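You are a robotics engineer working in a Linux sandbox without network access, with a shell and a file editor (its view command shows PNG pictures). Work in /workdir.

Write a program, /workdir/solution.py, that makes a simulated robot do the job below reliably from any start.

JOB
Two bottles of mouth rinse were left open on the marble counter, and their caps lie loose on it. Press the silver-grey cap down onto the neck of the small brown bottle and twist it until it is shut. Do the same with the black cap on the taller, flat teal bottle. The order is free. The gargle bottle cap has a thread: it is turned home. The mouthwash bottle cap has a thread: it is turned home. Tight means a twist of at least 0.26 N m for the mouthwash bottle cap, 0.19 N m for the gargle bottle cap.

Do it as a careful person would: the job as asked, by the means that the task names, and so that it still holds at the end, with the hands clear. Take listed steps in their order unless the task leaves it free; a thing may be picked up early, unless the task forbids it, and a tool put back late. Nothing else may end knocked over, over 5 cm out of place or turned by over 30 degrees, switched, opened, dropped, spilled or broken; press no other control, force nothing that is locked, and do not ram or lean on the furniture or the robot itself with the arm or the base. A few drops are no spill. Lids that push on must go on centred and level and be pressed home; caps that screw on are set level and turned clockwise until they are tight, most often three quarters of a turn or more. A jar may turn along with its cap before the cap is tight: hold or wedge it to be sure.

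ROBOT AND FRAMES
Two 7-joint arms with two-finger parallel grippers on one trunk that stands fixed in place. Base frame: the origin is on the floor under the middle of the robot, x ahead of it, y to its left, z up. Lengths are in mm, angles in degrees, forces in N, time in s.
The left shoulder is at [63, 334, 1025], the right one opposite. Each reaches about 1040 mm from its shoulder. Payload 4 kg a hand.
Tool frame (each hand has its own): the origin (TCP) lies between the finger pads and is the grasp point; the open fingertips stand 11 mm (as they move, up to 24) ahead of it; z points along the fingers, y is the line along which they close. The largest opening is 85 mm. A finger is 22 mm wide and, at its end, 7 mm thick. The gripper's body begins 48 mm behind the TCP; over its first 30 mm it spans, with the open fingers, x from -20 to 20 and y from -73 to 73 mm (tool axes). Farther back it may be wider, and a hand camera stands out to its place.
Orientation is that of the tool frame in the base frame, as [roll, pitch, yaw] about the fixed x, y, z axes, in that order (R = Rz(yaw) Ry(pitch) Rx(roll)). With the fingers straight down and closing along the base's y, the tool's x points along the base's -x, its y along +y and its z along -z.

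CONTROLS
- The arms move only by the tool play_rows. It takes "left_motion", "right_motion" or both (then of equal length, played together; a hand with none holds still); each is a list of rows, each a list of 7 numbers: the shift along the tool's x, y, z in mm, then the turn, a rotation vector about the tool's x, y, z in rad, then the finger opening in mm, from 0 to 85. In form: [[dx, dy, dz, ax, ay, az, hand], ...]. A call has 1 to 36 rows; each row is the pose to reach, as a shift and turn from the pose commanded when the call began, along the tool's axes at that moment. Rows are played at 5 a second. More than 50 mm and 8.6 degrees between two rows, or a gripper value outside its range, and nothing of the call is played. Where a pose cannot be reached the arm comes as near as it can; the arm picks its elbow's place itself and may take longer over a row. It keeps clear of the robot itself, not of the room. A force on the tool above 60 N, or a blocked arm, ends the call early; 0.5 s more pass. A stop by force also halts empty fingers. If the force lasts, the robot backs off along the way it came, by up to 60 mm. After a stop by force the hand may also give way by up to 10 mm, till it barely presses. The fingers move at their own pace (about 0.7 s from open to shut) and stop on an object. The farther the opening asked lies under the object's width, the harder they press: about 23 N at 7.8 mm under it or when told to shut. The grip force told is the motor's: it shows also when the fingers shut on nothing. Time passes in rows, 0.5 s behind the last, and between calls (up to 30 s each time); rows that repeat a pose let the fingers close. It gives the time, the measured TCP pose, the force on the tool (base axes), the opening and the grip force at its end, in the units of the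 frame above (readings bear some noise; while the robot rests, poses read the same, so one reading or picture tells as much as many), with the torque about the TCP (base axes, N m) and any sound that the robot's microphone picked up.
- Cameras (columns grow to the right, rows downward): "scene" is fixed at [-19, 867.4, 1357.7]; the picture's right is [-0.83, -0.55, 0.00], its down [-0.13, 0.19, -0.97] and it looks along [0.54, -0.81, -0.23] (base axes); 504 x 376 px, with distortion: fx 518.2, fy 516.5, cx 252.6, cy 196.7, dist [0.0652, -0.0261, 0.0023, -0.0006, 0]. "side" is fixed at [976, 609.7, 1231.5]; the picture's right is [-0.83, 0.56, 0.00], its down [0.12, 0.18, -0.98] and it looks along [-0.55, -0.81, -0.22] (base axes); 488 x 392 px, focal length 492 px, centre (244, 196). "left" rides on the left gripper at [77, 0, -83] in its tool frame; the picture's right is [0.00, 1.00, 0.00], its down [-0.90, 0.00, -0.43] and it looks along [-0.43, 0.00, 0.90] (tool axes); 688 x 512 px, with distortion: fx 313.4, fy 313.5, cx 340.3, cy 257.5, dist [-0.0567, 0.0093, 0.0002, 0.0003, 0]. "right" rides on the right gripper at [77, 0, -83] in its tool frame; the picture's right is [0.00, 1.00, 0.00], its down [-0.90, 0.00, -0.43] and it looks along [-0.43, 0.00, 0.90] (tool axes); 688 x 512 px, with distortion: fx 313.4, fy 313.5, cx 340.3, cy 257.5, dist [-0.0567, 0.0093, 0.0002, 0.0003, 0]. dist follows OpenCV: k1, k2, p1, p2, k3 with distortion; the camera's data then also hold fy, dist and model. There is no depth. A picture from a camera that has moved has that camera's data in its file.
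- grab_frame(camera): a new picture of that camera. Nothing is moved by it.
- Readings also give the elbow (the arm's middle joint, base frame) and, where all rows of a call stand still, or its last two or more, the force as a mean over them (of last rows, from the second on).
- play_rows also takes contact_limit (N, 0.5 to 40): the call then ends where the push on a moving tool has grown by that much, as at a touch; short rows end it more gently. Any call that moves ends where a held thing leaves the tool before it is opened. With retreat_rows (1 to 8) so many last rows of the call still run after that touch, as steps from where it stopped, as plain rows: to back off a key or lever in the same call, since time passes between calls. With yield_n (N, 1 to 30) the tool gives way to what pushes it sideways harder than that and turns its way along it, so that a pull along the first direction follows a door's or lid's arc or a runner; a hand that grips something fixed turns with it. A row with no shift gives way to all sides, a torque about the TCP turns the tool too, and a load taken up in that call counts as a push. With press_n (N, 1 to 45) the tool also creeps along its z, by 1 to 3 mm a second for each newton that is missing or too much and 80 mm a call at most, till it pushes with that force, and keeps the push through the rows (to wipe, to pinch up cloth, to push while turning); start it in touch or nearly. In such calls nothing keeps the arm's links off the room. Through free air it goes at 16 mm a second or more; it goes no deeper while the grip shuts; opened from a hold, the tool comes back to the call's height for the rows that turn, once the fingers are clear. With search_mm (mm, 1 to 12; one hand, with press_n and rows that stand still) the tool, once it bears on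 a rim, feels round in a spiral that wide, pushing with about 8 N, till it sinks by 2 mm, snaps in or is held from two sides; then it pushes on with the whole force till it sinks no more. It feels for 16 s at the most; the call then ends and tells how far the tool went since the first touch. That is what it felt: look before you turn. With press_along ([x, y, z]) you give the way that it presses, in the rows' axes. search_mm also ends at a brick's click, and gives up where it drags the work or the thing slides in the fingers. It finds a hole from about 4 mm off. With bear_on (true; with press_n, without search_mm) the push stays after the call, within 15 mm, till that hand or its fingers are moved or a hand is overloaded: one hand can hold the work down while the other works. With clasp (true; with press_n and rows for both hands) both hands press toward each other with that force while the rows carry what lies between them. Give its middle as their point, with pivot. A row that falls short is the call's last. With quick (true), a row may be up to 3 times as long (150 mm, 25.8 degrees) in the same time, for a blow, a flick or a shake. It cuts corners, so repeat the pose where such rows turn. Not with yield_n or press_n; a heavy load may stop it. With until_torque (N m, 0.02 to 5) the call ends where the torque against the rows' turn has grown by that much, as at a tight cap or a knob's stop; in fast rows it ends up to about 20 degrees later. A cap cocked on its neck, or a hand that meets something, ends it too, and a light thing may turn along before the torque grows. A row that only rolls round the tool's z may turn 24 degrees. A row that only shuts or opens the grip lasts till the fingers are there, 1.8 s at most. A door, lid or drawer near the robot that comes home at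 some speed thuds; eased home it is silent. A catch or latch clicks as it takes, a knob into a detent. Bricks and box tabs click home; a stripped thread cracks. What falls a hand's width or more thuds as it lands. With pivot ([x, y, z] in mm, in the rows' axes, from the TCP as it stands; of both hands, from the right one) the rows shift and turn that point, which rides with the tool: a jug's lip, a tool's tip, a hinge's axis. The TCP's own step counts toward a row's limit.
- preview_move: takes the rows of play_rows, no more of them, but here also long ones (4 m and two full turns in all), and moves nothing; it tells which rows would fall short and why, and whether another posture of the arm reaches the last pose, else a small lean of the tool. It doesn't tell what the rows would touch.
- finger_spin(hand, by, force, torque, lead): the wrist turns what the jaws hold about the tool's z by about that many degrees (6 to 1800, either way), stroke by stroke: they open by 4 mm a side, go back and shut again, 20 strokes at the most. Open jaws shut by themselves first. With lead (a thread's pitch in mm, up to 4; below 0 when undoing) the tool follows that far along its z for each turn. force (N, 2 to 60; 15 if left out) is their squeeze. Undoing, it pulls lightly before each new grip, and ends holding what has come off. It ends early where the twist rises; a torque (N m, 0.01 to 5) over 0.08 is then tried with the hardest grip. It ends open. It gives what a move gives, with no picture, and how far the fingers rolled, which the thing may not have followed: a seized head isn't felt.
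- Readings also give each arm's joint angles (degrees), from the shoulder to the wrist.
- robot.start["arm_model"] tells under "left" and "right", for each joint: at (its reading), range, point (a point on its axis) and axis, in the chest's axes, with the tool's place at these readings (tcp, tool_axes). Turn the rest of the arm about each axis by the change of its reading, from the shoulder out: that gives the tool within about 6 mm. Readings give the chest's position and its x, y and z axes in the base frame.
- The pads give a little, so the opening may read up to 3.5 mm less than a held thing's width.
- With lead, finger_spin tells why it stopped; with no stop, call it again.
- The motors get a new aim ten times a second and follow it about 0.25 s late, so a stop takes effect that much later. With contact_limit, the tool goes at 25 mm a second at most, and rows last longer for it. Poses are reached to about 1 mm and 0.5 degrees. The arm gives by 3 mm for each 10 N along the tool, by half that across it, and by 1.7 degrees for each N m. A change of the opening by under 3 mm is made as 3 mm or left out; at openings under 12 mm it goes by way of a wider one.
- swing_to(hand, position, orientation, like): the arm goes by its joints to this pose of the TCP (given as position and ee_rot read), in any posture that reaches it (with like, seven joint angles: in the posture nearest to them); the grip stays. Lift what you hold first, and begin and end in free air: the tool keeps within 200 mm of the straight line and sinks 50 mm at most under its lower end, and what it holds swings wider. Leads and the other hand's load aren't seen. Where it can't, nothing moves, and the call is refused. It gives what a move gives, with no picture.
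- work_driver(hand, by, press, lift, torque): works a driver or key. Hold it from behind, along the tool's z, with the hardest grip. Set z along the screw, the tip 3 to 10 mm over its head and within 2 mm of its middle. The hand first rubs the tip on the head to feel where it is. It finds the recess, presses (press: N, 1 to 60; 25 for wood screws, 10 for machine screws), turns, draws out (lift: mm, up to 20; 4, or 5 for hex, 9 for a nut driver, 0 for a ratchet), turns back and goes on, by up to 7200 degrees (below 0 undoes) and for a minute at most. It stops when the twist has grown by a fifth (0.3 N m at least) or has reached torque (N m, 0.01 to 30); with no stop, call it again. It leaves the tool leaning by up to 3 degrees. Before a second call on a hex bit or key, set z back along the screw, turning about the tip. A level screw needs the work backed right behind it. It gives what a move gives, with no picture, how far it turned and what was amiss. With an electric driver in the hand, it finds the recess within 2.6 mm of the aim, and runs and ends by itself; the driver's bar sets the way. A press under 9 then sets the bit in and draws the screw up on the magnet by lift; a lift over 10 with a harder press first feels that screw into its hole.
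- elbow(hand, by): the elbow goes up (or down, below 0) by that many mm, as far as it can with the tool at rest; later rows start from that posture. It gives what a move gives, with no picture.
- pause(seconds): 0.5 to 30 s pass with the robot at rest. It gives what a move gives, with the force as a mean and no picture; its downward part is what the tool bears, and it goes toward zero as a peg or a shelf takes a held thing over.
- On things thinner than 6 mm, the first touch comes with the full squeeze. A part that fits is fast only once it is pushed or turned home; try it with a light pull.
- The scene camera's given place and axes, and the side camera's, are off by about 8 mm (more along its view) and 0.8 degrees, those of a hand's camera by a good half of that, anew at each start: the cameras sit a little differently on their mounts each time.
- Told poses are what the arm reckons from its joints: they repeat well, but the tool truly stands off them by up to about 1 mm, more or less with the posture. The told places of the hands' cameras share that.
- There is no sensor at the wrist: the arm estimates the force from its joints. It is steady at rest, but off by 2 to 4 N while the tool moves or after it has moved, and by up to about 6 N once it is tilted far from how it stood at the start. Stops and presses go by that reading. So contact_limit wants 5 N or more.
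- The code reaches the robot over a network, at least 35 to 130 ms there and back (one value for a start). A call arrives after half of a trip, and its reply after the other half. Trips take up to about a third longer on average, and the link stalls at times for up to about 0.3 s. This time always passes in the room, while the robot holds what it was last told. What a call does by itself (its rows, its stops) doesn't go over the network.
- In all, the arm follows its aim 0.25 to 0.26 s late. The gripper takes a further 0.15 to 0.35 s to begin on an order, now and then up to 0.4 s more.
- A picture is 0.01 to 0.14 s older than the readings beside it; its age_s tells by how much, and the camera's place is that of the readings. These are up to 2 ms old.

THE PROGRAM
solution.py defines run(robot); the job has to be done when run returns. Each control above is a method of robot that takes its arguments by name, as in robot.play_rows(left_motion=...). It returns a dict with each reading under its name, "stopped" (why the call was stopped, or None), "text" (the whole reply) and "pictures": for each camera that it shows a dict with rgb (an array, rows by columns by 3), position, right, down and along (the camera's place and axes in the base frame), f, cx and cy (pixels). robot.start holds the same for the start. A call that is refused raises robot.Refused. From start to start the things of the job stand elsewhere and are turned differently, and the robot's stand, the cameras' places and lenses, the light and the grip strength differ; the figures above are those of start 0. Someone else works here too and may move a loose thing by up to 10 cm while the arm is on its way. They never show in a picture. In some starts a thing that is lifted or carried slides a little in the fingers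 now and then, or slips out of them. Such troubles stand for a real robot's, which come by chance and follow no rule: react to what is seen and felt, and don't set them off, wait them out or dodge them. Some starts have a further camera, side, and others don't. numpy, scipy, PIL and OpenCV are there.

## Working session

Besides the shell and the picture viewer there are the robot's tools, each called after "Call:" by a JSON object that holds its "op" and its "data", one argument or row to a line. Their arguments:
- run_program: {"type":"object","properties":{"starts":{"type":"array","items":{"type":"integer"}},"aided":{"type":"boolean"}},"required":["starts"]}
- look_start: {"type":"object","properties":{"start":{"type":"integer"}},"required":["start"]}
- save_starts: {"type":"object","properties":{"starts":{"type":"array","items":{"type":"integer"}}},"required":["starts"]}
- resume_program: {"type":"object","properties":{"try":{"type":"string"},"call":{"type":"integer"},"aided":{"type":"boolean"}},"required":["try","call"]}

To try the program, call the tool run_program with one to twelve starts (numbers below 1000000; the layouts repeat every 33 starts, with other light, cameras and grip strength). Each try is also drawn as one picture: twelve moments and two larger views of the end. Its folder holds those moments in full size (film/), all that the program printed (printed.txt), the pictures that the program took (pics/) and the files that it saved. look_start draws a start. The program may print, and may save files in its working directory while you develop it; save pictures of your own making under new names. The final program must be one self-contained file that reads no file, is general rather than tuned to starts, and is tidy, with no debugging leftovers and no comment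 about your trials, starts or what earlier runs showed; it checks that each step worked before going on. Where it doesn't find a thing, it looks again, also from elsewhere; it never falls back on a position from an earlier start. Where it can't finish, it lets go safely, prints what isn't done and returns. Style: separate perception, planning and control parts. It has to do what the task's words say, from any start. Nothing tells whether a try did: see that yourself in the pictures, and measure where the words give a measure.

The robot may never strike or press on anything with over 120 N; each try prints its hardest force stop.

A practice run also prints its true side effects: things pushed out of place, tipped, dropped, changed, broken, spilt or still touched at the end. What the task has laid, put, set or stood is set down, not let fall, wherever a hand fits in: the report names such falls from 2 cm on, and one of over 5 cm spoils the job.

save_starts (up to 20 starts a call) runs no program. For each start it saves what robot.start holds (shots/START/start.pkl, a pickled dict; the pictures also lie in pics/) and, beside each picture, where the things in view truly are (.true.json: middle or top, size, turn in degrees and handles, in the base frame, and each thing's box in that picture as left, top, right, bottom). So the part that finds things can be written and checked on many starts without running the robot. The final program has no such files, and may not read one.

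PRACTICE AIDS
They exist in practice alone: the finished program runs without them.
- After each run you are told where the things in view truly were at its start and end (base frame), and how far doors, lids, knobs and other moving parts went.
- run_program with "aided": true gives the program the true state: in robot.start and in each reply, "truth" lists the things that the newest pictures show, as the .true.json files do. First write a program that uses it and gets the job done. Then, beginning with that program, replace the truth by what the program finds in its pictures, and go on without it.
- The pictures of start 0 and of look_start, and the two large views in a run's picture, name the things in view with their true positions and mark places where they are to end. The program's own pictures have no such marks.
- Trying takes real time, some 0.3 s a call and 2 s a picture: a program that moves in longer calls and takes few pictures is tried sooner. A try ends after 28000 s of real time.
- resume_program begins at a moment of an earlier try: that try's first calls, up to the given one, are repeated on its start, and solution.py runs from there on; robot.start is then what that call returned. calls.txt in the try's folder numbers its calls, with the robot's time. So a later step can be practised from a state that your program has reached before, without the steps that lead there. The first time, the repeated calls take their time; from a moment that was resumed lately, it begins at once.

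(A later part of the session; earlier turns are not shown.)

```bash
cd /workdir && cat src/20_perception.py | sed -n 330,600p; ls runs/033_start102/pics | sed -n 1,400p | tr '\n' ' ' | cut -c1-3000
```

```text
    camera, found = view.camera, []
    for part in parts:
        points, normals = contour(camera, solid(thing, part))
        shown = view.sees(points)
        for other in () if LOOKS[thing.shape].overlaid else set(parts) - {part}:
            hull = cv2.convexHull(camera.project(solid(thing, other)).astype(np.float32))
            shown &= [cv2.pointPolygonTest(hull, tuple(pixel), True) < 1 for pixel in camera.project(points)]
        found.append((points[shown], normals[shown]))
    return [np.vstack(column) for column in zip(*found)]


def edge_scores(view, thing, shifts, step):
    """How well a view bears the thing's outline out, with the thing moved by each shift.
    `step` is the spacing of the shifts: the wider, the more blur, and the more the colour counts."""
    pixels_per_mm = view.camera.focal[0] / np.linalg.norm(thing.foot + thing.top / 2 * UP - view.camera.position)
    sigma = 2.0 ** np.clip(np.round(np.log2(0.5 * step * pixels_per_mm)), 0, 3) * FINEST_BLUR
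    points, normals = outline(view, thing, parts_of(thing))
    scores = view.sharpness(points + shifts[:, None], normals, thing.shape, sigma)
    if step > 0.9:
        points, normals = outline(view, thing, [LOOKS[thing.shape].patch])
        fading = -view.steps(points + shifts[:, None], normals, thing.shape, sigma)[..., 3]
        scores += (step / 4) ** 2 * fading.sum(axis=1) / (len(points) + 20)
    return scores


def fit(views, thing, step, count, rise=0.0, turn=0.0):
    """Moves a thing to where its outline lies on the pictures' edges, from coarse to fine: by about
    `count` steps across the counter, `rise` up or down and `turn` in yaw. Also returns the score."""
    height = thing.foot[2]
    turns = np.arange(-turn, turn + 1, 10.0) if turn and thing.has_heading else np.zeros(1)
    lifting = False
    while step > 0.15:
        ticks = np.arange(-count, count + 1) * step
        lifts = ticks[(np.abs(thing.foot[2] + ticks - height) <= rise) & lifting | (ticks == 0)]
        shifts = grid_of(ticks, ticks, lifts).reshape(-1, 3)
        tries = [replace(thing, yaw=thing.yaw + angle) for angle in turns]
        scores = np.array([sum(edge_scores(view, turned, shifts, step) for view in views) for turned in tries])
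        best_try, best_shift = np.unravel_index(scores.argmax(), scores.shape)
        thing = replace(tries[best_try], foot=thing.foot + shifts[best_shift])
        step, count, lifting = step / 2, 4 if rise else 3, True
        turns = np.linspace(-4, 4, 5) * step if len(turns) > 1 else turns
    return thing, scores.max() / len(views)


def colour_support(views, thing):
    """How much more of the thing's colour there is just inside its patch's outline than outside."""
    gains = []
    for view in views:
        points, normals = outline(view, thing, [LOOKS[thing.shape].patch])
        pixels = view.camera.project(points)
        gap = 4.0 * view.camera.focal[0] / np.linalg.norm(points - view.camera.position, axis=1, keepdims=True)
        inside, outside = (lookup(view.tint(thing.shape), pixels + side * gap * normals) for side in (-1, 1))
        gains.append(inside - outside)
    gains = np.concatenate(gains)
    return gains.sum() / (len(gains) + 10)


def share_in_sight(view, thing):
    return view.sees(solid(thing, LOOKS[thing.shape].patch)).mean()


def colour_peaks(views, shape, top, edge):
    """The few places on the counter where the pictures agree best on a shape's colour."""
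    feet = grid_of(edge + np.arange(0.0, 380.0, 5.0), np.arange(-420.0, 421.0, 5.0), [top])[:, :, 0]
    height = LOOKS[shape].patch[-1][0] - 4.0
    ring = level(np.arange(0.0, 360.0, 45.0))
    scores, counts = np.zeros((2, *feet.shape[:2]))
    for view in views:
        core, around = (lookup(view.tint(shape), view.camera.project(
            feet[:, :, None] + height * UP + radius * ring)).mean(axis=-1) for radius in (8.0, shape.width))
        shown = view.sees(feet + height * UP)
        scores += shown * (core - 0.7 * around)
        counts += shown
    scores = blur(scores / (counts + 1.0), 1.0)
    peaks = np.argwhere((scores == ndimage.maximum_filter(scores, 9)) & (scores > 0.12))
    return [feet[tuple(peak)] for peak in sorted(peaks, key=lambda peak: -scores[tuple(peak)])[:3]]


# ---- a cap in the fingers ----

PAD_FACE = np.array([0.6, 5.55])      # its edges, outward from the gripping face


def find_fingers(view, other, shape):
    """Where a view shows the TCP of the other hand, which is shut on a cap: by the light, crisp
    side faces of its pads. This leaves the errors of both arms' told poses out, as far as the
    pads are in sight: the less of them shows, the more the told pose counts."""
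    facing = np.sign((view.camera.position - other.tool_position) @ other.tool_axes[:, 0])
    sides = (other.opening / 2 + PAD_FACE[:, None]) * (1, -1)
    lines = grid_of([11 * facing], sides.ravel(), np.arange(4.0, 21.0))[0].reshape(-1, 3)
    points = lines @ other.tool_axes.T + other.tool_position
    points = points[view.sees(points)]
    normals = unit(view.camera.project(points + other.tool_axes[:, 2]) - view.camera.project(points))[:, ::-1] * (1, -1)
    shift = np.zeros(3)
    for span, sigma in ((3.5, 1.6), (0.7, 0.8)):
        ticks = np.linspace(-span, span, 25)
        shifts = shift + grid_of(ticks, ticks, [0.0]).reshape(-1, 3)
        scores = view.sharpness(points + shifts[:, None], normals, shape, sigma)
        shift = shifts[(scores - 0.01 * (shifts ** 2).sum(axis=1)).argmax()]
    return other.tool_position + shift


def find_held_cap(views, tcps, shape, below):
    """From the TCP, which each view has at its own place, to the middle of a held cap's rim, and
    how well the cap shows. The jaws keep it midway; `below` is where it is expected."""
    x_axis, offset = views[-1].tool_axes[:, 0], -below * UP
    for span, sigma in ((10.0, 1.6), (1.2, 0.8)):
        ticks = np.linspace(-span, span, 31)
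        shifts = grid_of(ticks, ticks).reshape(-1, 2) @ np.array([x_axis, UP])
        scores = 0.0
        for view, tcp in zip(views, tcps):
            points, normals = contour(view.camera, solid(Thing(shape, tcp + offset), CAP_SIDE))
            arcs = np.abs(normals[:, 1]) > 0.6
            arcs &= (normals[:, 1] > 0) | (view is views[-1])
            scores = scores + view.sharpness(points[arcs] + shifts[:, None], normals[arcs], shape, sigma)
        offset = offset + shifts[scores.argmax()]
    return offset, scores.max() / len(views)


# ---- the clutter ----

MAP_STEP = 2.0
UNKNOWN_HEIGHT = 260.0
WORK_DEPTH, WORK_FLANK = 350.0, 180.0      # the work area: from the edge, and beside the things


def survey_plane(views, things, plane):
    """For each view: where it has the plane in sight, where the things of the job hide it, and
    where it shows the marble's colour."""
    masks = []
    for view in views:
        pixels, free = view.camera.project(plane), np.ones_like(view.open_sight)
        for thing in things:
            view.cover(free, thing.points(), 4)
        bright, red, blue, free = (lookup(image, pixels) for image in (view.bright, view.red, view.blue, free))
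        shown, plain = view.sees(plane), (bright > 0.5) & (np.hypot(red, blue) < 0.08)
        masks.append((shown, shown & (free < 0.99), shown & (free >= 0.99) & plain))
    return np.swapaxes(masks, 0, 1)


def map_clutter(views, things, top, edge, flanks):
    """Where most views show another colour than the marble's, something stands, as high as the
    lowest point through which a camera sees the counter. White things don't show that way, so
    all that lies outside the work area counts as taken."""
    plane = grid_of(edge + np.arange(1.0, 500.0, MAP_STEP), np.arange(-659.0, 660.0, MAP_STEP), [top])[:, :, 0]
    shown, hidden, plain = survey_plane(views, things, plane)
    coloured = (shown & ~hidden & ~plain).sum(axis=0) > 2.5 * plain.sum(axis=0) + 0.4 * hidden.sum(axis=0)
    coloured &= plane[..., 0] > edge + 12
    for thing in things:
        coloured &= thing.distance(plane) > 10.0
    coloured = ndimage.binary_dilation(ndimage.binary_erosion(coloured, iterations=4), iterations=5)
    spacing = int(Clutter.CELL / MAP_STEP)
    feet, taken = plane[1::spacing, 1::spacing], coloured[1::spacing, 1::spacing]
    heights = UNKNOWN_HEIGHT * taken
    for view, bare in zip(views, (plain & ~coloured).astype(np.float32)):
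        eye = view.camera.position
        for height in np.arange(Clutter.CELL, min(UNKNOWN_HEIGHT, eye[2] - top - 40), Clutter.CELL):
            hits = eye + (feet + height * UP - eye) * (eye[2] - top) / (eye[2] - top - height)
            clear = lookup(bare, ((hits - plane[0, 0]) / MAP_STEP)[..., 1::-1]) > 0.99
            heights[clear] = np.minimum(heights[clear], height)
    heights = ndimage.maximum_filter(heights, 5) * taken
    outside = (feet[..., 0] > edge + WORK_DEPTH) | (feet[..., 1] < flanks[0]) | (feet[..., 1] > flanks[1])
    heights[outside] = UNKNOWN_HEIGHT
    front = 25
    return Clutter(plane[0, 0] - (1 + front * Clutter.CELL, 1, 0), np.pad(heights, ((front, 0), (0, 0))))


# ---- all of it together ----

CLEAR_OUTLINE = 0.32       # the least edge score of a thing that is really there
SHADED = 0.78              # the share of the usual scores that will do for a cap on its side
TRACKING_REACH = 25.0


def best_of(found):
    """The best thing among pairs of a merit and a thing, or None."""
    return max(found, key=lambda pair: pair[0])[1] if found else None


class Eyes:
    """Tells from the hands' pictures where things are. The first survey sets it up."""

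    def __init__(self):
        self.mounts = self.whites = self.plane = self.edge = self.flanks = None

    def set_up(self, views):
        self.mounts, spots = calibrate(views)
        self.plane, self.edge = find_counter(views, spots)
        self.whites = {hand: counter_colour([view for view in views if view.hand == hand], self.plane, self.edge)
                       for hand in HANDS}

    def prepare(self, view):
        view.mount(*self.mounts[view.hand])
        view.balance(self.whites[view.hand])
        return view

    def search(self, views, shape):
        """The thing of this shape that is on the counter, or None."""
        state, count = ("lying", 3) if shape in CAPS else ("capped", 7)
        fits = [fit(views, Thing(shape, foot, **{state: is_so}), 4.0, count, turn=90.0)
                for foot in colour_peaks(views, shape, self.plane, self.edge) for is_so in (False, True)]
        found = []
        for thing, score in fits:
            support, share = colour_support(views, thing), SHADED if thing.lying else 1.0
            if score > share * CLEAR_OUTLINE and support > share * LOOKS[shape].telling:
                found.append((support + 0.7 * score - 0.1 * thing.lying, thing))
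        return best_of(found)

    def survey(self, views, before):
        """The world as both hands' pictures show it. `before` is the last one, if there is one:
        it has the better measure of the counter's height, and the turns that don't show."""
        if self.whites is None:
            self.set_up(views)
        views, things = [self.prepare(view) for view in views], []
        for job in JOBS:
            bottle = self.search(views, job.bottle)
            if bottle:
                capped = bool(colour_support(views, bottle.seated_cap) > 0.3)
                bottle, _ = fit(views, replace(bottle, capped=capped), 1.4, 3, turn=10.0)
            things += filter(None, (bottle, None if bottle and bottle.capped else self.search(views, job.cap)))
        if not things:
            raise Trouble("neither bottles nor caps show")
        sides = [thing.foot[1] for thing in things]
        flanks = self.flanks or (min(sides) - WORK_FLANK, max(sides) + WORK_FLANK)
        if len(things) == 2 * len(JOBS):
            self.flanks = flanks
        world = World(self.plane, self.edge, map_clutter(views, things, self.plane, self.edge, flanks))
        for thing in things:
            known = before.things.get(thing.shape, thing) if before else thing
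            yaw = known.yaw + thing.has_heading * wrap(thing.yaw - known.yaw, 180)
            world = world.with_thing(replace(thing, yaw=yaw))
        return replace(world.levelled(before.top), failed=before.failed) if before else world

    @staticmethod
    def track(view, thing, close):
        """The thing near where it is expected, or None. From close by, a bottle's height shows, too.
        One picture tells little of the distance, so the expected place wins in case of doubt."""
        rise = 4.0 if close and thing.shape not in CAPS else 0.0
        found = []
        for step, count in ((4.0, 5), (1.6, 12), (1.3, 3)):
            seen, score = fit([view], thing, step, count, rise, turn=10.0)
            coloured = [seen, seen.seated_cap] if seen.capped else [seen]
            support = max(colour_support([view], part) for part in coloured)
            moved = np.linalg.norm(seen.foot - thing.foot)
            clear = score > CLEAR_OUTLINE * (SHADED if thing.lying else 1.0)
            if clear and support >= 0.1 * share_in_sight(view, thing) and moved < TRACKING_REACH:
                found.append((score + 0.1 * support - 0.004 * moved, seen))
        return best_of(found)

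    def has_gone(self, view, thing):
        """Whether a view has a thing's place in sight, and doesn't show it there."""
        return share_in_sight(view, thing) > 0.8 and self.track(view, thing, close=False) is None

    @staticmethod
    def held_cap(holder_view, capper_view, shape, below):
        """The middle of a held cap's rim as the holder sees it, and the way to there from the TCP."""
        tcp = find_fingers(holder_view, capper_view, shape)
        offset, score = find_held_cap([holder_view, capper_view], [tcp, capper_view.tool_position], shape, below)
        if score < 0.25:
            raise Trouble(f"the {shape.name} doesn't show in the fingers")
        return tcp + offset, offset
000_left.json 000_left.png 000_right.json 000_right.png 000_scene.json 000_scene.png 000_side.json 000_side.png 007_left.json 007_left.png 011_left.json 011_left.png 015_left.json 015_left.png 020_right.json 020_right.png 023_right.json 023_right.png 027_right.json 027_right.png 037_left.json 037_left.png 040_left.json 040_left.png 044_left.json 044_left.png 077_right.json 077_right.png 080_right.json 080_right.png 083_right.json 083_right.png 1002_left.json 1002_left.png 1006_right.json 1006_right.png 1009_right.json 1009_right.png 1012_right.json 1012_right.png 1018_left.json 1018_left.png 1021_left.json 1021_left.png 1024_left.json 1024_left.png 1028_right.json 1028_right.png 1031_right.json 1031_right.png 1034_right.json 1034_right.png 111_left.json 111_left.png 114_left.json 114_left.png 117_left.json 117_left.png 122_right.json 122_right.png 125_right.json 125_right.png 129_right.json 129_right.png 137_left.json 137_left.png 141_left.json 141_left.png 144_left.json 144_left.png 170_left.json 170_left.png 173_left.json 173_left.png 176_left.json 176_left.png 181_right.json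 181_right.png 184_right.json 184_right.png 187_right.json 187_right.png 194_right.json 194_right.png 197_right.json 197_right.png 200_right.json 200_right.png 203_right.json 203_right.png 206_right.json 206_right.png 216_left.json 216_left.png 220_left.json 220_left.png 223_left.json 223_left.png 227_right.json 227_right.png 230_right.json 230_right.png 233_right.json 233_right.png 241_left.json 241_left.png 244_left.json 244_left.png 247_left.json 247_left.png 250_left.json 250_left.png 253_left.json 253_left.png 256_left.json 256_left.png 259_left.json 259_left.png 263_left.json 263_left.png 280_left.json 280_left.png 283_left.json 283_left.png 286_left.json 286_left.png 291_right.json 291_right.png 294_right.json 294_right.png 297_right.json 297_right.png 304_right.json 304_right.png 307_right.json 307_right.png 310_right.json 310_right.png 313_right.json 313_right.png 316_right.json 316_right.png 319_right.json 319_right.png 322_right.json 322_right.png 325_right.json 325_right.png 329_right.json 329_right.png 338_right.json 338_right.png 341_right.json 341_right.png 348_left.json 348_left.png 351_left.json 351_left.png 354_left.json 354_left.png 377_left.json 377_left.png 380_left.json 380_left.png 383_left.json 383_left.png 387_right.json 387_right.png 390_right.json 390_right.png 394_right.json 394_right.png 401_right.json 401_right.png 404_right.json 404_right.png 407_right.json 407_right.png 431_left.json 431_left.png 434_left.json 434_left.png 437_left.json 437_left.png 441_right.json 441_right.png 444_right.json 444_right.png 447_right.json 447_right.png 454_left.json 454_left.png 457_left.json 457_left.png 460_left.json 460_left.png 463_left.json 463_left.png 475_left.json 475_left.png 486_left.json 486_left.png 489_left.json 489_left.png 492_left.json 492_left.png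 496_right.json 496_right.png 499_right.json 499_right.png 503_right.json 503_right.png 509_left.j
```

```bash
cd /workdir && ls runs/033_start102/pics | grep png | awk -F_ '$1>500 && $1<600' | tr '\n' ' '; grep -n "" runs/033_start102/calls.txt | sed -n 415,432p | cut -c1-200; cat tools/mk.sh tools/xd.sh; ls tools
```

```text
503_right.png 509_left.png 512_left.png 515_left.png 519_right.png 522_right.png 525_right.png 532_right.png 535_right.png 538_right.png 541_right.png 544_right.png 547_right.png 550_right.png 553_right.png 556_right.png 564_right.png 567_right.png 574_left.png 577_left.png 580_left.png 586_right.png 588_left.png 415:415 810.1 s play_rows
416:416 811.1 s pause
417:417 811.2 s grab_frame
418:418 815.2 s play_rows
419:419 816.9 s play_rows
420:420 819.1 s play_rows
421:421 823.1 s play_rows
422:422 827.8 s play_rows
423:423 830.1 s play_rows
424:424 831.3 s play_rows
425:425 833.5 s play_rows
426:426 834.5 s play_rows
427:427 835.6 s pause
428:428 835.6 s grab_frame
429:429 840.3 s play_rows
430:430 841.6 s play_rows
431:431 844.0 s play_rows
432:432 845.6 s play_rows
#!/bin/bash
cd /workdir
case $1 in
 truth) (cat src/10_models.py; sed -n '/^CLUT/,/return Clutter/p' tools/tw.py; cat tools/truth_eyes.py src/30_planning.py src/40_control.py src/50_job.py tools/dev.py) > solution.py;;
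 dev) cat src/*.py tools/dev.py > solution.py;;
 final) cat src/*.py > solution.py;;
esac
python3 -c "import ast;ast.parse(open('/workdir/solution.py').read())" && wc -l solution.py
#!/bin/bash
cd /workdir; cat src/*.py tools/$1.py tools/dev.py > solution.py
ba.py
ba2.py
ba3.py
c1.py
dev.py
e2.py
e3.py
e4.py
e5.py
ed.py
f1.py
geo.py
h1.py
k1.py
k10.py
k11.py
k12.py
k13.py
k14.py
k15.py
k16.py
k17.py
k18.py
k19.py
k2.py
k20.py
k21.py
k22.py
k23.py
k24.py
k25.py
k26.py
k27.py
k28.py
k29.py
k3.py
k30.py
k31.py
k32.py
k4.py
k5.py
k6.py
k7.py
k8.py
k9.py
layouts.json
lib.py
maps.pkl
mk.sh
off.py
p.sh
sheet.py
slide.py
slide2.py
sum.sh
t.sh
t1.py
t2.py
truth_eyes.py
tw.py
tw_series.py
v1.py
v2.py
v3.py
v4.py
x.sh
x1.py
x2.py
x3.py
x4.py
x5.py
x6.py
x7.py
xd.sh
```

```bash
cd /workdir && cat tools/dev.py tools/x6.py tools/off.py tools/p.sh; sed -n 1,60p tools/k32.py; cat tools/slide2.py
```

```text
# ---------------- development wrapper (never part of the final program) ----------------
import pickle, traceback
np.set_printoptions(precision=1, suppress=True, linewidth=200)
class _Spy:
    def __init__(s, robot):
        s._r = robot; s.start = robot.start; s.Refused = robot.Refused; s.truth = {}; s.n = 0; s.st = dict(robot.start)
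        s.log = open('log.txt', 'w'); s.shots = open('shots.pkls', 'wb'); s._note(robot.start)
    def _note(s, r):
        for t in r.get('truth') or []: s.truth[t['name']] = t
    def __getattr__(s, name):
        def f(**kw):
            import inspect
            s.n += 1
            if s.n > 1500: raise SystemExit('too many calls')
            where = '/'.join(fr.function for fr in inspect.stack(0)[1:12][::-1] if fr.function not in ('call', 'play', 'steer', 'work', 'run', 'step', 'picture', 'look', '<module>', 'move', 'f', 'advance', 'main', 'follow') and fr.function[0] != '_')
            try: r = getattr(s._r, name)(**kw)
            except Exception as e:
                print(s.n, where, name, 'EXC', e, file=s.log, flush=True); raise
            s._note(r); s.st.update(r)
            if name == 'grab_frame':
                h = kw['camera']; p = dict(r['pictures'][h]); p['png'] = cv2.imencode('.png', p.pop('rgb'))[1]
                pickle.dump(dict(n=s.n, cam=h, tag=where, pic=p, truth=r.get('truth'), state={k: v for k, v in s.st.items() if k not in ('pictures', 'truth', 'text', 'arm_model')}), s.shots); s.shots.flush()
                tt = [f"{t['name'][:1]}{'C' if 'cap' in t['name'] else ''}{t['centre']}y{t.get('yaw')}t{t.get('tilt')}".replace('.0', '').replace(' ', '') for t in r.get('truth') or [] if t['name'].startswith(('gargle b', 'mouthwash'))]
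                print(s.n, where, 'PIC', h, *tt, file=s.log, flush=True)
            elif name != 'pause':
                h = kw.get('hand') or ('left' if 'left_motion' in kw else 'right'); st = s.st
                ex = [l for l in r['text'].split('\n') if not l.startswith(('left_', 'right_', 'chest', 'time')) and 'joints allow' not in l]
                o = {k: v for k, v in kw.items() if k in ('press_n', 'contact_limit', 'until_torque')}
                print(s.n, f"{st['time']:.0f}s", where, h[0], o or '', 'p', np.array(st[h + '_position']), 'F', np.array(st[h + '_force']), 'Mz', st[h + '_moment'][2], st[OTHER[h] + '_moment'][2], 'oy', round(float(bearing(Rotation.from_euler('xyz', st[OTHER[h] + '_ee_rot'], degrees=True).as_matrix()[:, 1])), 1), 'w', st[h + '_gripper_width'], 'j', np.round(st[h + '_joint angles']).astype(int), ex or '', file=s.log, flush=True)
            return r
        return f
_run = run
def run(robot):
    global SPY
    SPY = _Spy(robot)
    import builtins
    _p = builtins.print
    def pr(*a, **k):
        _p(*a, **k)
        if 'file' not in k: _p('>>>', *a, file=SPY.log, flush=True)
    globals()['print'] = pr
    def wrapf(name):
        g = getattr(Eyes, name)
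        def w(*a, **k):
            r = g(*a, **k)
            if name == 'track':
                th = a[1]; t = SPY.truth.get(th.shape.name)
                d = lambda x: (x.foot - [*t['centre'][:2], t['foot_top_z'][0]]) if t else ''
                print('    track', th.shape.name, 'None' if r is None else f"moved {r.foot - th.foot} {r.yaw - th.yaw:.1f} err {d(r)} e {edge_scores(a[0], r, np.zeros((1, 3)), 0.2)[0]:.2f} c {colour_support([a[0]], r):.2f}", file=SPY.log)
            elif name == 'survey':
                print('    world', round(r.top, 1), r.edge, *[f"{t.shape.name[:1]}{'C' if t.shape in CAPS else '+' * bool(t.capped)}{'L' * t.lying}{t.foot[:2]}{t.yaw:.0f}" for t in r.things.values()], file=SPY.log)
            else: print('   ', name, r, file=SPY.log)
            return r
        setattr(Eyes, name, w if name == 'survey' else staticmethod(w))
    for n in ('track', 'held_cap', 'survey'): wrapf(n)
    _run(SPY)

def run(robot):
    w = Worker(robot); h = w.handler
    h.survey(False)
    for job, hand, rise in ((JOBS[0], LEFT, 115.0), (JOBS[1], RIGHT, 195.0)):
        arm = h.arms[hand]
        try:
            for k in range(7):
                g = next((g for m in MARGINS for hd in (hand, OTHER[hand]) for g in grasps(h.world, hd, job.cap, CAP_WAYS[:1], m)), None)
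                if g is None: print('no grasp'); break
                arm = h.arms[g.hand]
                if k == 0 or slipped: grasp = h.take(g)
                else: grasp = h.close_on(grasp)
                top = shifted(grasp.grip, np.array([h.world.edge + 45 - grasp.grip[0], 60.0 * SIDE[g.hand], rise]))
                slipped = False
                try:
                    h.carry(grasp, [shifted(grasp.grip, CAP_LIFT * UP), top, shifted(top, (0, 50 * SIDE[g.hand], 0)), top, shifted(grasp.grip, CAP_LIFT * UP)])
                    h.set_down(grasp)
                except Trouble as t:
                    slipped = True; at = arm.position; arm.wait(2.0)
                    h.trails.pop(g.hand, None); arm.set_fingers(62.0); arm.move(shifted(top, (0, 0, 195 - rise))); SPY.truth.pop(job.cap.name, None); h.look(g.hand)
                    t = SPY.truth.get(job.cap.name)
                    print('SLIP', job.cap.name[0], k, 'h', round(at[2] - 876), t and (np.array(t['centre']) - [*at[:2], 0], t.get('tilt')))
                    h.withdraw(g.hand)
                    if not t or abs(t['centre'][2] - 860) > 2: break
                    h.world = h.world.with_thing(Thing(job.cap, np.array([*t['centre'][:2], h.world.top])))
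            if arm.hand in h.grasps: h.withdraw(arm.hand)
        except Trouble as t:
            print(t); w.let_go()
    job = JOBS[1]
    for _ in range(2):
        try:
            h.survey(False)
            move, cap = plan_job(h.world, job)
            if move.grasp.thing.shape in CAPS:
                h.shift(move); h.survey(False); move, cap = plan_job(h.world, job)
            grasp = h.take(move.grasp); arm = h.arms[grasp.hand]
            poses = move.poses_from(grasp.grip)
            for k in range(8):
                path = poses if k % 2 == 0 else poses[::-1]; n = SPY.n
                h.carry(grasp, path)
                h.look(grasp.hand); t = SPY.truth[job.bottle.name]
                exp = grasp.thing_at(arm.pose).foot
                print('CARRY', k, 'calls', SPY.n - n, 'foot z', t['foot_top_z'][0], 'tilt', t.get('tilt'), 'off', np.array(t['centre'][:2]) - exp[:2], 'dz', round(arm.position[2] - path[-1][2], 1))
                h.set_down(grasp)
                grasp = h.take_anew(grasp)
                grasp = h.grasps[grasp.hand] = h.as_it_stands(grasp)
            h.withdraw(grasp.hand); break
        except Trouble as t:
            print(t); w.let_go()
# offline helpers, appended after the sources
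import pickle,sys,time,glob,os
np.set_printoptions(precision=2,suppress=True,linewidth=200)
def shots(run):
    out=[]; f=open(f'/workdir/runs/{run}/shots.pkls','rb')
    while True:
        try: out.append(pickle.load(f))
        except Exception: return out
def mkview(e):
    p=dict(e['pic']); h=e['cam']; st=e['state']
    if 'png' in p: p['rgb']=cv2.imdecode(p.pop('png'),1)
    v=View(h,p,np.array(st[h+'_position']),Rotation.from_euler('xyz',st[h+'_ee_rot'],degrees=True).as_matrix(),st[h+'_gripper_width']); v.e=e
    return v
def TR(es):
    T={}
    for e in (es if isinstance(es,list) else [es]):
        for t in e['truth'] or []: T[t['name']]=t
    return T
def tthing(T,shape):
    t=T[shape.name]; return Thing(shape,np.array([*t['centre'][:2],t['foot_top_z'][0]]),t['yaw'])
def surveys(S):
    out=[];cur=[]
    for e in S:
        if e['tag'].endswith('survey') or e['tag']=='s': cur.append(e)
        if len(cur)==6: out.append(cur); cur=[]
    return out
def load_run(run):
    return pickle.load(open(f'/workdir/runs/{run}/shots.pkl','rb')) if run.startswith('010') else shots(run)
RUNS=['010_start2','010_start5','010_start16','010_start18','011_start1']+[f'012_start{s}' for s in (0,3,4,6,7,8,9)]
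def sheet(imgs, cols, path, scale=1.0):
    h=max(i.shape[0] for i in imgs); w=max(i.shape[1] for i in imgs)
    S=np.zeros(((len(imgs)+cols-1)//cols*h,cols*w,3),np.uint8)
    for k,i in enumerate(imgs):
        r,c=divmod(k,cols); i=np.clip(i,0,255).astype(np.uint8)
        S[r*h:r*h+i.shape[0],c*w:c*w+i.shape[1]]=i[...,None] if i.ndim==2 else i[...,::-1]
    if scale!=1: S=cv2.resize(S,None,fx=scale,fy=scale,interpolation=cv2.INTER_AREA if scale<1 else cv2.INTER_CUBIC)
    cv2.imwrite(path,S)
FULL=['011_start1']+[f'012_start{s}' for s in (3,4,6,7,8,9)]
def aims(S):
    """(index, shape, stage) of the aim pictures"""
    out=[]; i=0
    while i<len(S):
        if S[i]['tag'].endswith('aim'):
            j=i
            while j+1<len(S) and S[j+1]['tag']==S[i]['tag'] and S[j+1]['cam']==S[i]['cam']: j+=1
            T=TR(S[max(0,j-12):j+1]); p=np.array(S[j]['state'][S[j]['cam']+'_position'])
            sh=min([s for s in LOOKS if s.name in T],key=lambda s:tthing(T,s).distance(p))
            if j-i==3 or 'take' not in S[i]['tag']: out+=[(k,sh,k-i if 'take' in S[i]['tag'] else 4) for k in range(i,j+1)]
            i=j
        i+=1
    return out
def ready(e,cal):
    v=mkview(e); v.mount(*cal[0][v.hand]); v.balance(cal[3][v.hand]); return v
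def draw(v,th,col,parts=None,im=None):
    im=v.rgb.copy() if im is None else im
    for p in v.camera.project(outline(v,th,parts or LOOKS[th.shape].parts)[0]): cv2.circle(im,tuple(np.round(p).astype(int)),1,col,-1)
    return im
def centres(S):
    out=[]
    for i,e in enumerate(S):
        if e['tag'].endswith('centre_cap'):
            T=TR(e); p=np.array(e['state'][e['cam']+'_position'])
            job=min([j for j in JOBS if j.bottle.name in T],key=lambda j:tthing(T,j.bottle).distance(p)); out.append((i,job))
    return out
#!/bin/bash
cd /workdir; t=$1; shift; cat src/10*.py src/20*.py src/30*.py tools/off.py tools/$t.py > /tmp/p_$t.py; OMP_NUM_THREADS=1 OPENBLAS_NUM_THREADS=1 python3 /tmp/p_$t.py "$@"
def cands(E,views,shape):
    out=[]
    for foot in colour_peaks(views, shape, E.plane, E.edge):
        for ly in (False,True):
            th,sc=fit(views,Thing(shape,foot,lying=ly),4.0,3,turn=90.0); out.append((colour_support(views,th),sc,th))
    return out
for run in sys.argv[1].split(','):
    S=shots(run); SV=surveys(S); E=Eyes(); E.set_up([mkview(e) for e in SV[0]])
    for sv in [SV[k] for k in eval(sys.argv[2]) if k<len(SV)]:
        views=[E.prepare(mkview(e)) for e in sv]; T=TR(sv)
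        for shape in CAPS:
            t=T.get(shape.name)
            if not t or t['centre'][2]>900: continue
            t0=time.time(); c=cands(E,views,shape); c.sort(key=lambda x:-x[0])
            print(run,sv[0]['n'],shape.name[0],'tilt',t.get('tilt'),'yaw',t['yaw'],f'{time.time()-t0:.0f}s',' | '.join(f"{'L' if th.lying else 'U'} c{a:.2f} e{b:.2f} d{np.linalg.norm(th.foot[:2]-t['centre'][:2]):.1f}"+(f' y{th.yaw:.0f}' if th.lying else '') for a,b,th in c[:3]),flush=True)
import re,glob,sys
import numpy as np
for f in sorted(glob.glob('runs/02[0-9]_start*/log.txt')+glob.glob('runs/03[0-9]_start*/log.txt')):
    L=open(f).read().split('\n'); z0=None; out=[]
    for i,l in enumerate(L):
        m=re.search(r' p \[ *([-\d.]+) +([-\d.]+) +([-\d.]+) *\].* w ([\d.]+) ',l)
        if not m: continue
        p=np.array(m.groups(),float)
        if 'close_on/grip/set_fingers' in l: z0=p[2]; w=p[3]
        if 'set_down' in l and 'contact_limit' in l and 'stopped' in l:
            tr=next((x for x in L[i:i+8] if 'track' in x),'')
            out.append(f"{'g' if p[3]>48 else 'm' if p[3]>38 else 'C'} dz {p[2]-z0:.0f} {re.search(r'moved (.*?) err',tr).group(1) if 'moved' in tr else ''}")
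        elif 'set_down' in l and 'contact_limit' in l:
            tr=next((x for x in L[i:i+8] if 'track' in x),'')
            mm=re.search(r'moved \[(.*?)\]',tr)
            if mm and np.linalg.norm(np.array(mm.group(1).split(),float)[:2])>4: out.append(f"{'g' if p[3]>48 else 'm'} dz 0 [{mm.group(1)}]")
            else: out.append('.')
    if out: print(f[5:-8],*out,sep=' | ')
```

```bash
cd /workdir && python3 -c "
from PIL import Image
ims=[Image.open('runs/033_start102/pics/%s.png'%n) for n in ('580_left','586_right','588_left')]
ims=[ims[0],ims[2]]
W=sum(i.width for i in ims);o=Image.new('RGB',(W,ims[0].height));x=0
for i in ims:o.paste(i,(x,0));x+=i.width
o.save('/tmp/a.png')"; ls runs/033_start102/pics | grep png | awk -F_ '$1>=600 && $1<800' | sort -n| tr '\n' ' '; grep -c grab_frame runs/033_start102/calls.txt; head -428 runs/033_start102/calls.txt | grep -c grab_frame;  ls runs/033_start102/pics | grep png | sort -n | grep -v '^000' | sed -n 1,200p | awk '{print NR": "$0}' | sed -n '75,100p'
```

```text
676_left.png 680_left.png 683_left.png 687_right.png 690_right.png 693_right.png 700_left.png 703_left.png 706_left.png 736_left.png 739_left.png 742_left.png 747_right.png 750_right.png 753_right.png 759_right.png 762_right.png 765_right.png 768_right.png 771_right.png 774_right.png 777_right.png 780_right.png 783_right.png 792_right.png 796_right.png 189
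86
75: 407_right.png
76: 431_left.png
77: 434_left.png
78: 437_left.png
79: 441_right.png
80: 444_right.png
81: 447_right.png
82: 454_left.png
83: 457_left.png
84: 460_left.png
85: 463_left.png
86: 475_left.png
87: 486_left.png
88: 489_left.png
89: 492_left.png
90: 496_right.png
91: 499_right.png
92: 503_right.png
93: 509_left.png
94: 512_left.png
95: 515_left.png
96: 519_right.png
97: 522_right.png
98: 525_right.png
99: 532_right.png
100: 535_right.png
```

```bash
cd /workdir && python3 -c "
from PIL import Image
ims=[Image.open('runs/033_start102/pics/%s.png'%n) for n in ('463_left','475_left')]
W=sum(i.width for i in ims);o=Image.new('RGB',(W,ims[0].height));x=0
for i in ims:o.paste(i,(x,0));x+=i.width
o.save('/tmp/a.png')"; python3 tools/slide2.py | tail -50
```

```text
020_start0 | . | . | . | . | . | . | . | . | . | . | . | .
020_start4 | . | . | m dz 15  | m dz 14 [-1.8  2.   0.2] -4.0 | . | .
020_start8 | . | . | . | . | . | .
021_start13 | . | . | . | . | . | . | .
021_start15 | . | g dz 46  | m dz 12 [16.6 -6.4  1.2] -0.4 | . | . | .
021_start17 | . | . | . | . | . | m dz 14 [ 5.8 -0.8  0.3] -3.9 | m dz 14 [-0.5  0.5  0. ] 1.3 | m dz 124 
021_start2 | . | . | . | .
021_start6 | . | . | . | . | . | .
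023_start46 | . | . | . | . | . | .
024_start34 | . | . | . | . | . | .
024_start43 | . | . | . | .
024_start45 | . | . | . | .
024_start49 | . | . | . | . | . | . | . | . | .
025_start33 | . | . | . | . | . | . | . | .
025_start35 | . | . | . | .
025_start36 | g dz 16 [11.5  3.   0.5] 0.0 | . | g dz 47  | m dz 17  | m dz 20 [10.8  3.6  1.8] -8.8 | m dz 16 [-3.  -1.4  0. ] 0.0 | . | . | . | .
025_start38 | g dz 16 [ 6.   6.8 -0.2] 0.0 | . | . | . | . | . | . | m dz 19 [5.  0.2 0. ] -2.9 | . | .
025_start40 | . | . | . | . | . | . | g dz 16 
025_start42 | . | . | . | .
025_start44 | . | . | . | .
025_start47 | . | g dz 47  | m dz 15  | . | m dz 17 [5.8 4.8 0.8] -0.8 | m dz 15 [-0.5  0.5 -0.3] 2.0 | m dz 124  | .
025_start51 | . | . | m dz 16  | . | . | .
025_start52 | . | . | . | . | .
027_start34 | . | .
028_start34 | . | . | . | . | . | . | . | . | . | . | . | . | . | . | . | . | . | . | . | . | . | . | . | . | . | . | . | .
029_start34 | . | . | . | . | . | . | . | . | . | . | . | . | . | .
030_start66 | g dz 22 [-1.8 -0.5  0.2] 0.0 | g dz 47  | m dz 24  | . | m dz 25 [13.6  8.8  0.8] 7.6 | . | . | m dz 27 
030_start69 | . | . | . | . | .
030_start71 | . | g dz 58  | . | m dz 27 [8.4 2.9 0.5] 8.7 | . | . | m dz 135 
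030_start73 | . | . | . | .
030_start76 | g dz 27 [17.2  1.5 -0.5] 0.0 | . | . | m dz 0 [ 1.5 -3.8 -0.2] | . | m dz 136 
030_start78 | . | . | . | .
030_start80 | . | . | . | . | . | . | .
030_start82 | . | . | . | . | . | . | . | .
030_start83 | g dz 24  | . | g dz 27 [-0.8  0.   0.5] 0.0 | g dz 59  | . | . | m dz 24 [-0.3  0.3  0.2] 0.6 | .
030_start85 | . | g dz 72  | . | . | m dz 138 
031_start66 | . | . | . | m dz 24 [ 0.8 -0.6  0.2] -0.7 | . | m dz 27 [-2.1  0.   0. ] 3.2 | . | . | m dz 27 [-0.6  0.  -0.2] 1.0 | m dz 27 [-2.1  2.1  0. ] 1.6 | .
031_start76 | g dz 25 [ 0.2 -0.2  0. ] 0.0 | . | g dz 26 [-2.  -1.2  0.2] 0.0 | . | . | . | . | g dz 29 [-12.4  -0.4   0.2] 0.0 | . | . | . | . | . | . | . | m dz 19 [-0.2  1.6 -0.2] 2.3 | . | m dz 27 [ 2.   0.2 -0.2] -3.2 | m dz 26 [0.5 0.8 0.2] 3.0 | m dz 32 [7.8 1.2 1.5] 1.0 | m dz 28 [-5.5  0.8 -1. ] -4.0 | .
032_start36 | . | . | . | . | . | . | . | . | . | . | . | m dz 29 [4.2 3.5 0.2] 0.5 | . | . | . | m dz 30 [-1.  -3.   0.2] 1.0 | . | m dz 8 [-0.5  0.   0. ] 0.5 | m dz 23 [1.  0.5 0.2] -0.3 | .
032_start47 | C dz 7  | . | . | . | . | . | . | . | . | m dz 22 [-1.6  3.2  0.4] 7.6 | m dz 27 [-0.4  0.   0. ] -1.6 | m dz 28 [ 1.6  1.3 -0.2] 1.0 | m dz 13 [0.2 0.  0.2] -0.4 | . | m dz 28 [ 1.8 -1.6  0.4] 5.2 | m dz 22 [ 0.4  0.4 -0.4] -0.4 | . | . | .
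032_start49 | . | . | . | . | . | . | . | m dz 27 [ 1.6  1.3 -0.2] -5.8 | m dz 23 [-2.4  3.6  0.3] -1.3 | . | m dz 29 [-0.8 -1.5  0.8] 1.9 | . | . | m dz 30 [ 1.6  0.6 -0.4] -6.0 | m dz 32 [-4.2  1.   0.5] 3.6 | .
032_start66 | C dz 15  | . | . | . | . | . | . | . | . | . | . | . | m dz 24 [ 0.5 -1.8 -0.2] -0.5 | . | m dz 25 [1.2 0.6 0. ] 6.4 | . | . | m dz 22 [-1.3  0.2 -0.3] 3.6 | . | m dz 26 [-5.2  1.3  0. ] 9.3 | . | .
032_start76 | . | . | . | . | .
032_start83 | . | . | . | . | . | . | . | . | . | . | . | m dz 16 [-1.8 -2.3  0.2] -2.3 | m dz 7 [-1.3 -0.3  0. ] -3.2 | . | m dz 17 [-0.2  0.5 -0.2] -0.7 | . | . | m dz 17 [-0.2 -0.2  0. ] -0.8 | m dz 30 [ 2.9 -0.   0.2] 0.0 | m dz 31 [-3.6 -4.4 -0.2] -1.9 | . | .
033_start101 | . | . | . | . | . | . | . | . | . | . | . | . | . | . | . | . | . | . | . | . | .
033_start102 | C dz 14  | . | . | g dz 26  | . | . | . | C dz 49 [8.4 1.6 1.3] 6.1 | . | . | . | . | g dz 15 [-1.5 -1.2  0. ] 0.0 | . | g dz 25 
033_start107 | . | . | . | . | . | . | . | . | . | . | m dz 122  | m dz 37 [ 1.2 -2.   0.8] 5.0 | . | . | . | g dz 54 
033_start110 | . | . | g dz 30 [8.  5.8 0. ] 0.0 | . | . | . | C dz 14  | . | . | . | . | .
033_start113 | . | . | . | g dz 28 [7.4 3.2 0. ] 0.0 | . | . | . | g dz 46  | g dz 32  | . | m dz 30  | . | m dz 28 [2.3 3.9 0.2] -1.3 | . | . | . | . | . | m dz 18 [-4.4 -4.4  0.2] -2.4 | m dz 32 
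033_start115 | . | . | . | . | . | . | . | . | . | . | . | . | . | .
```

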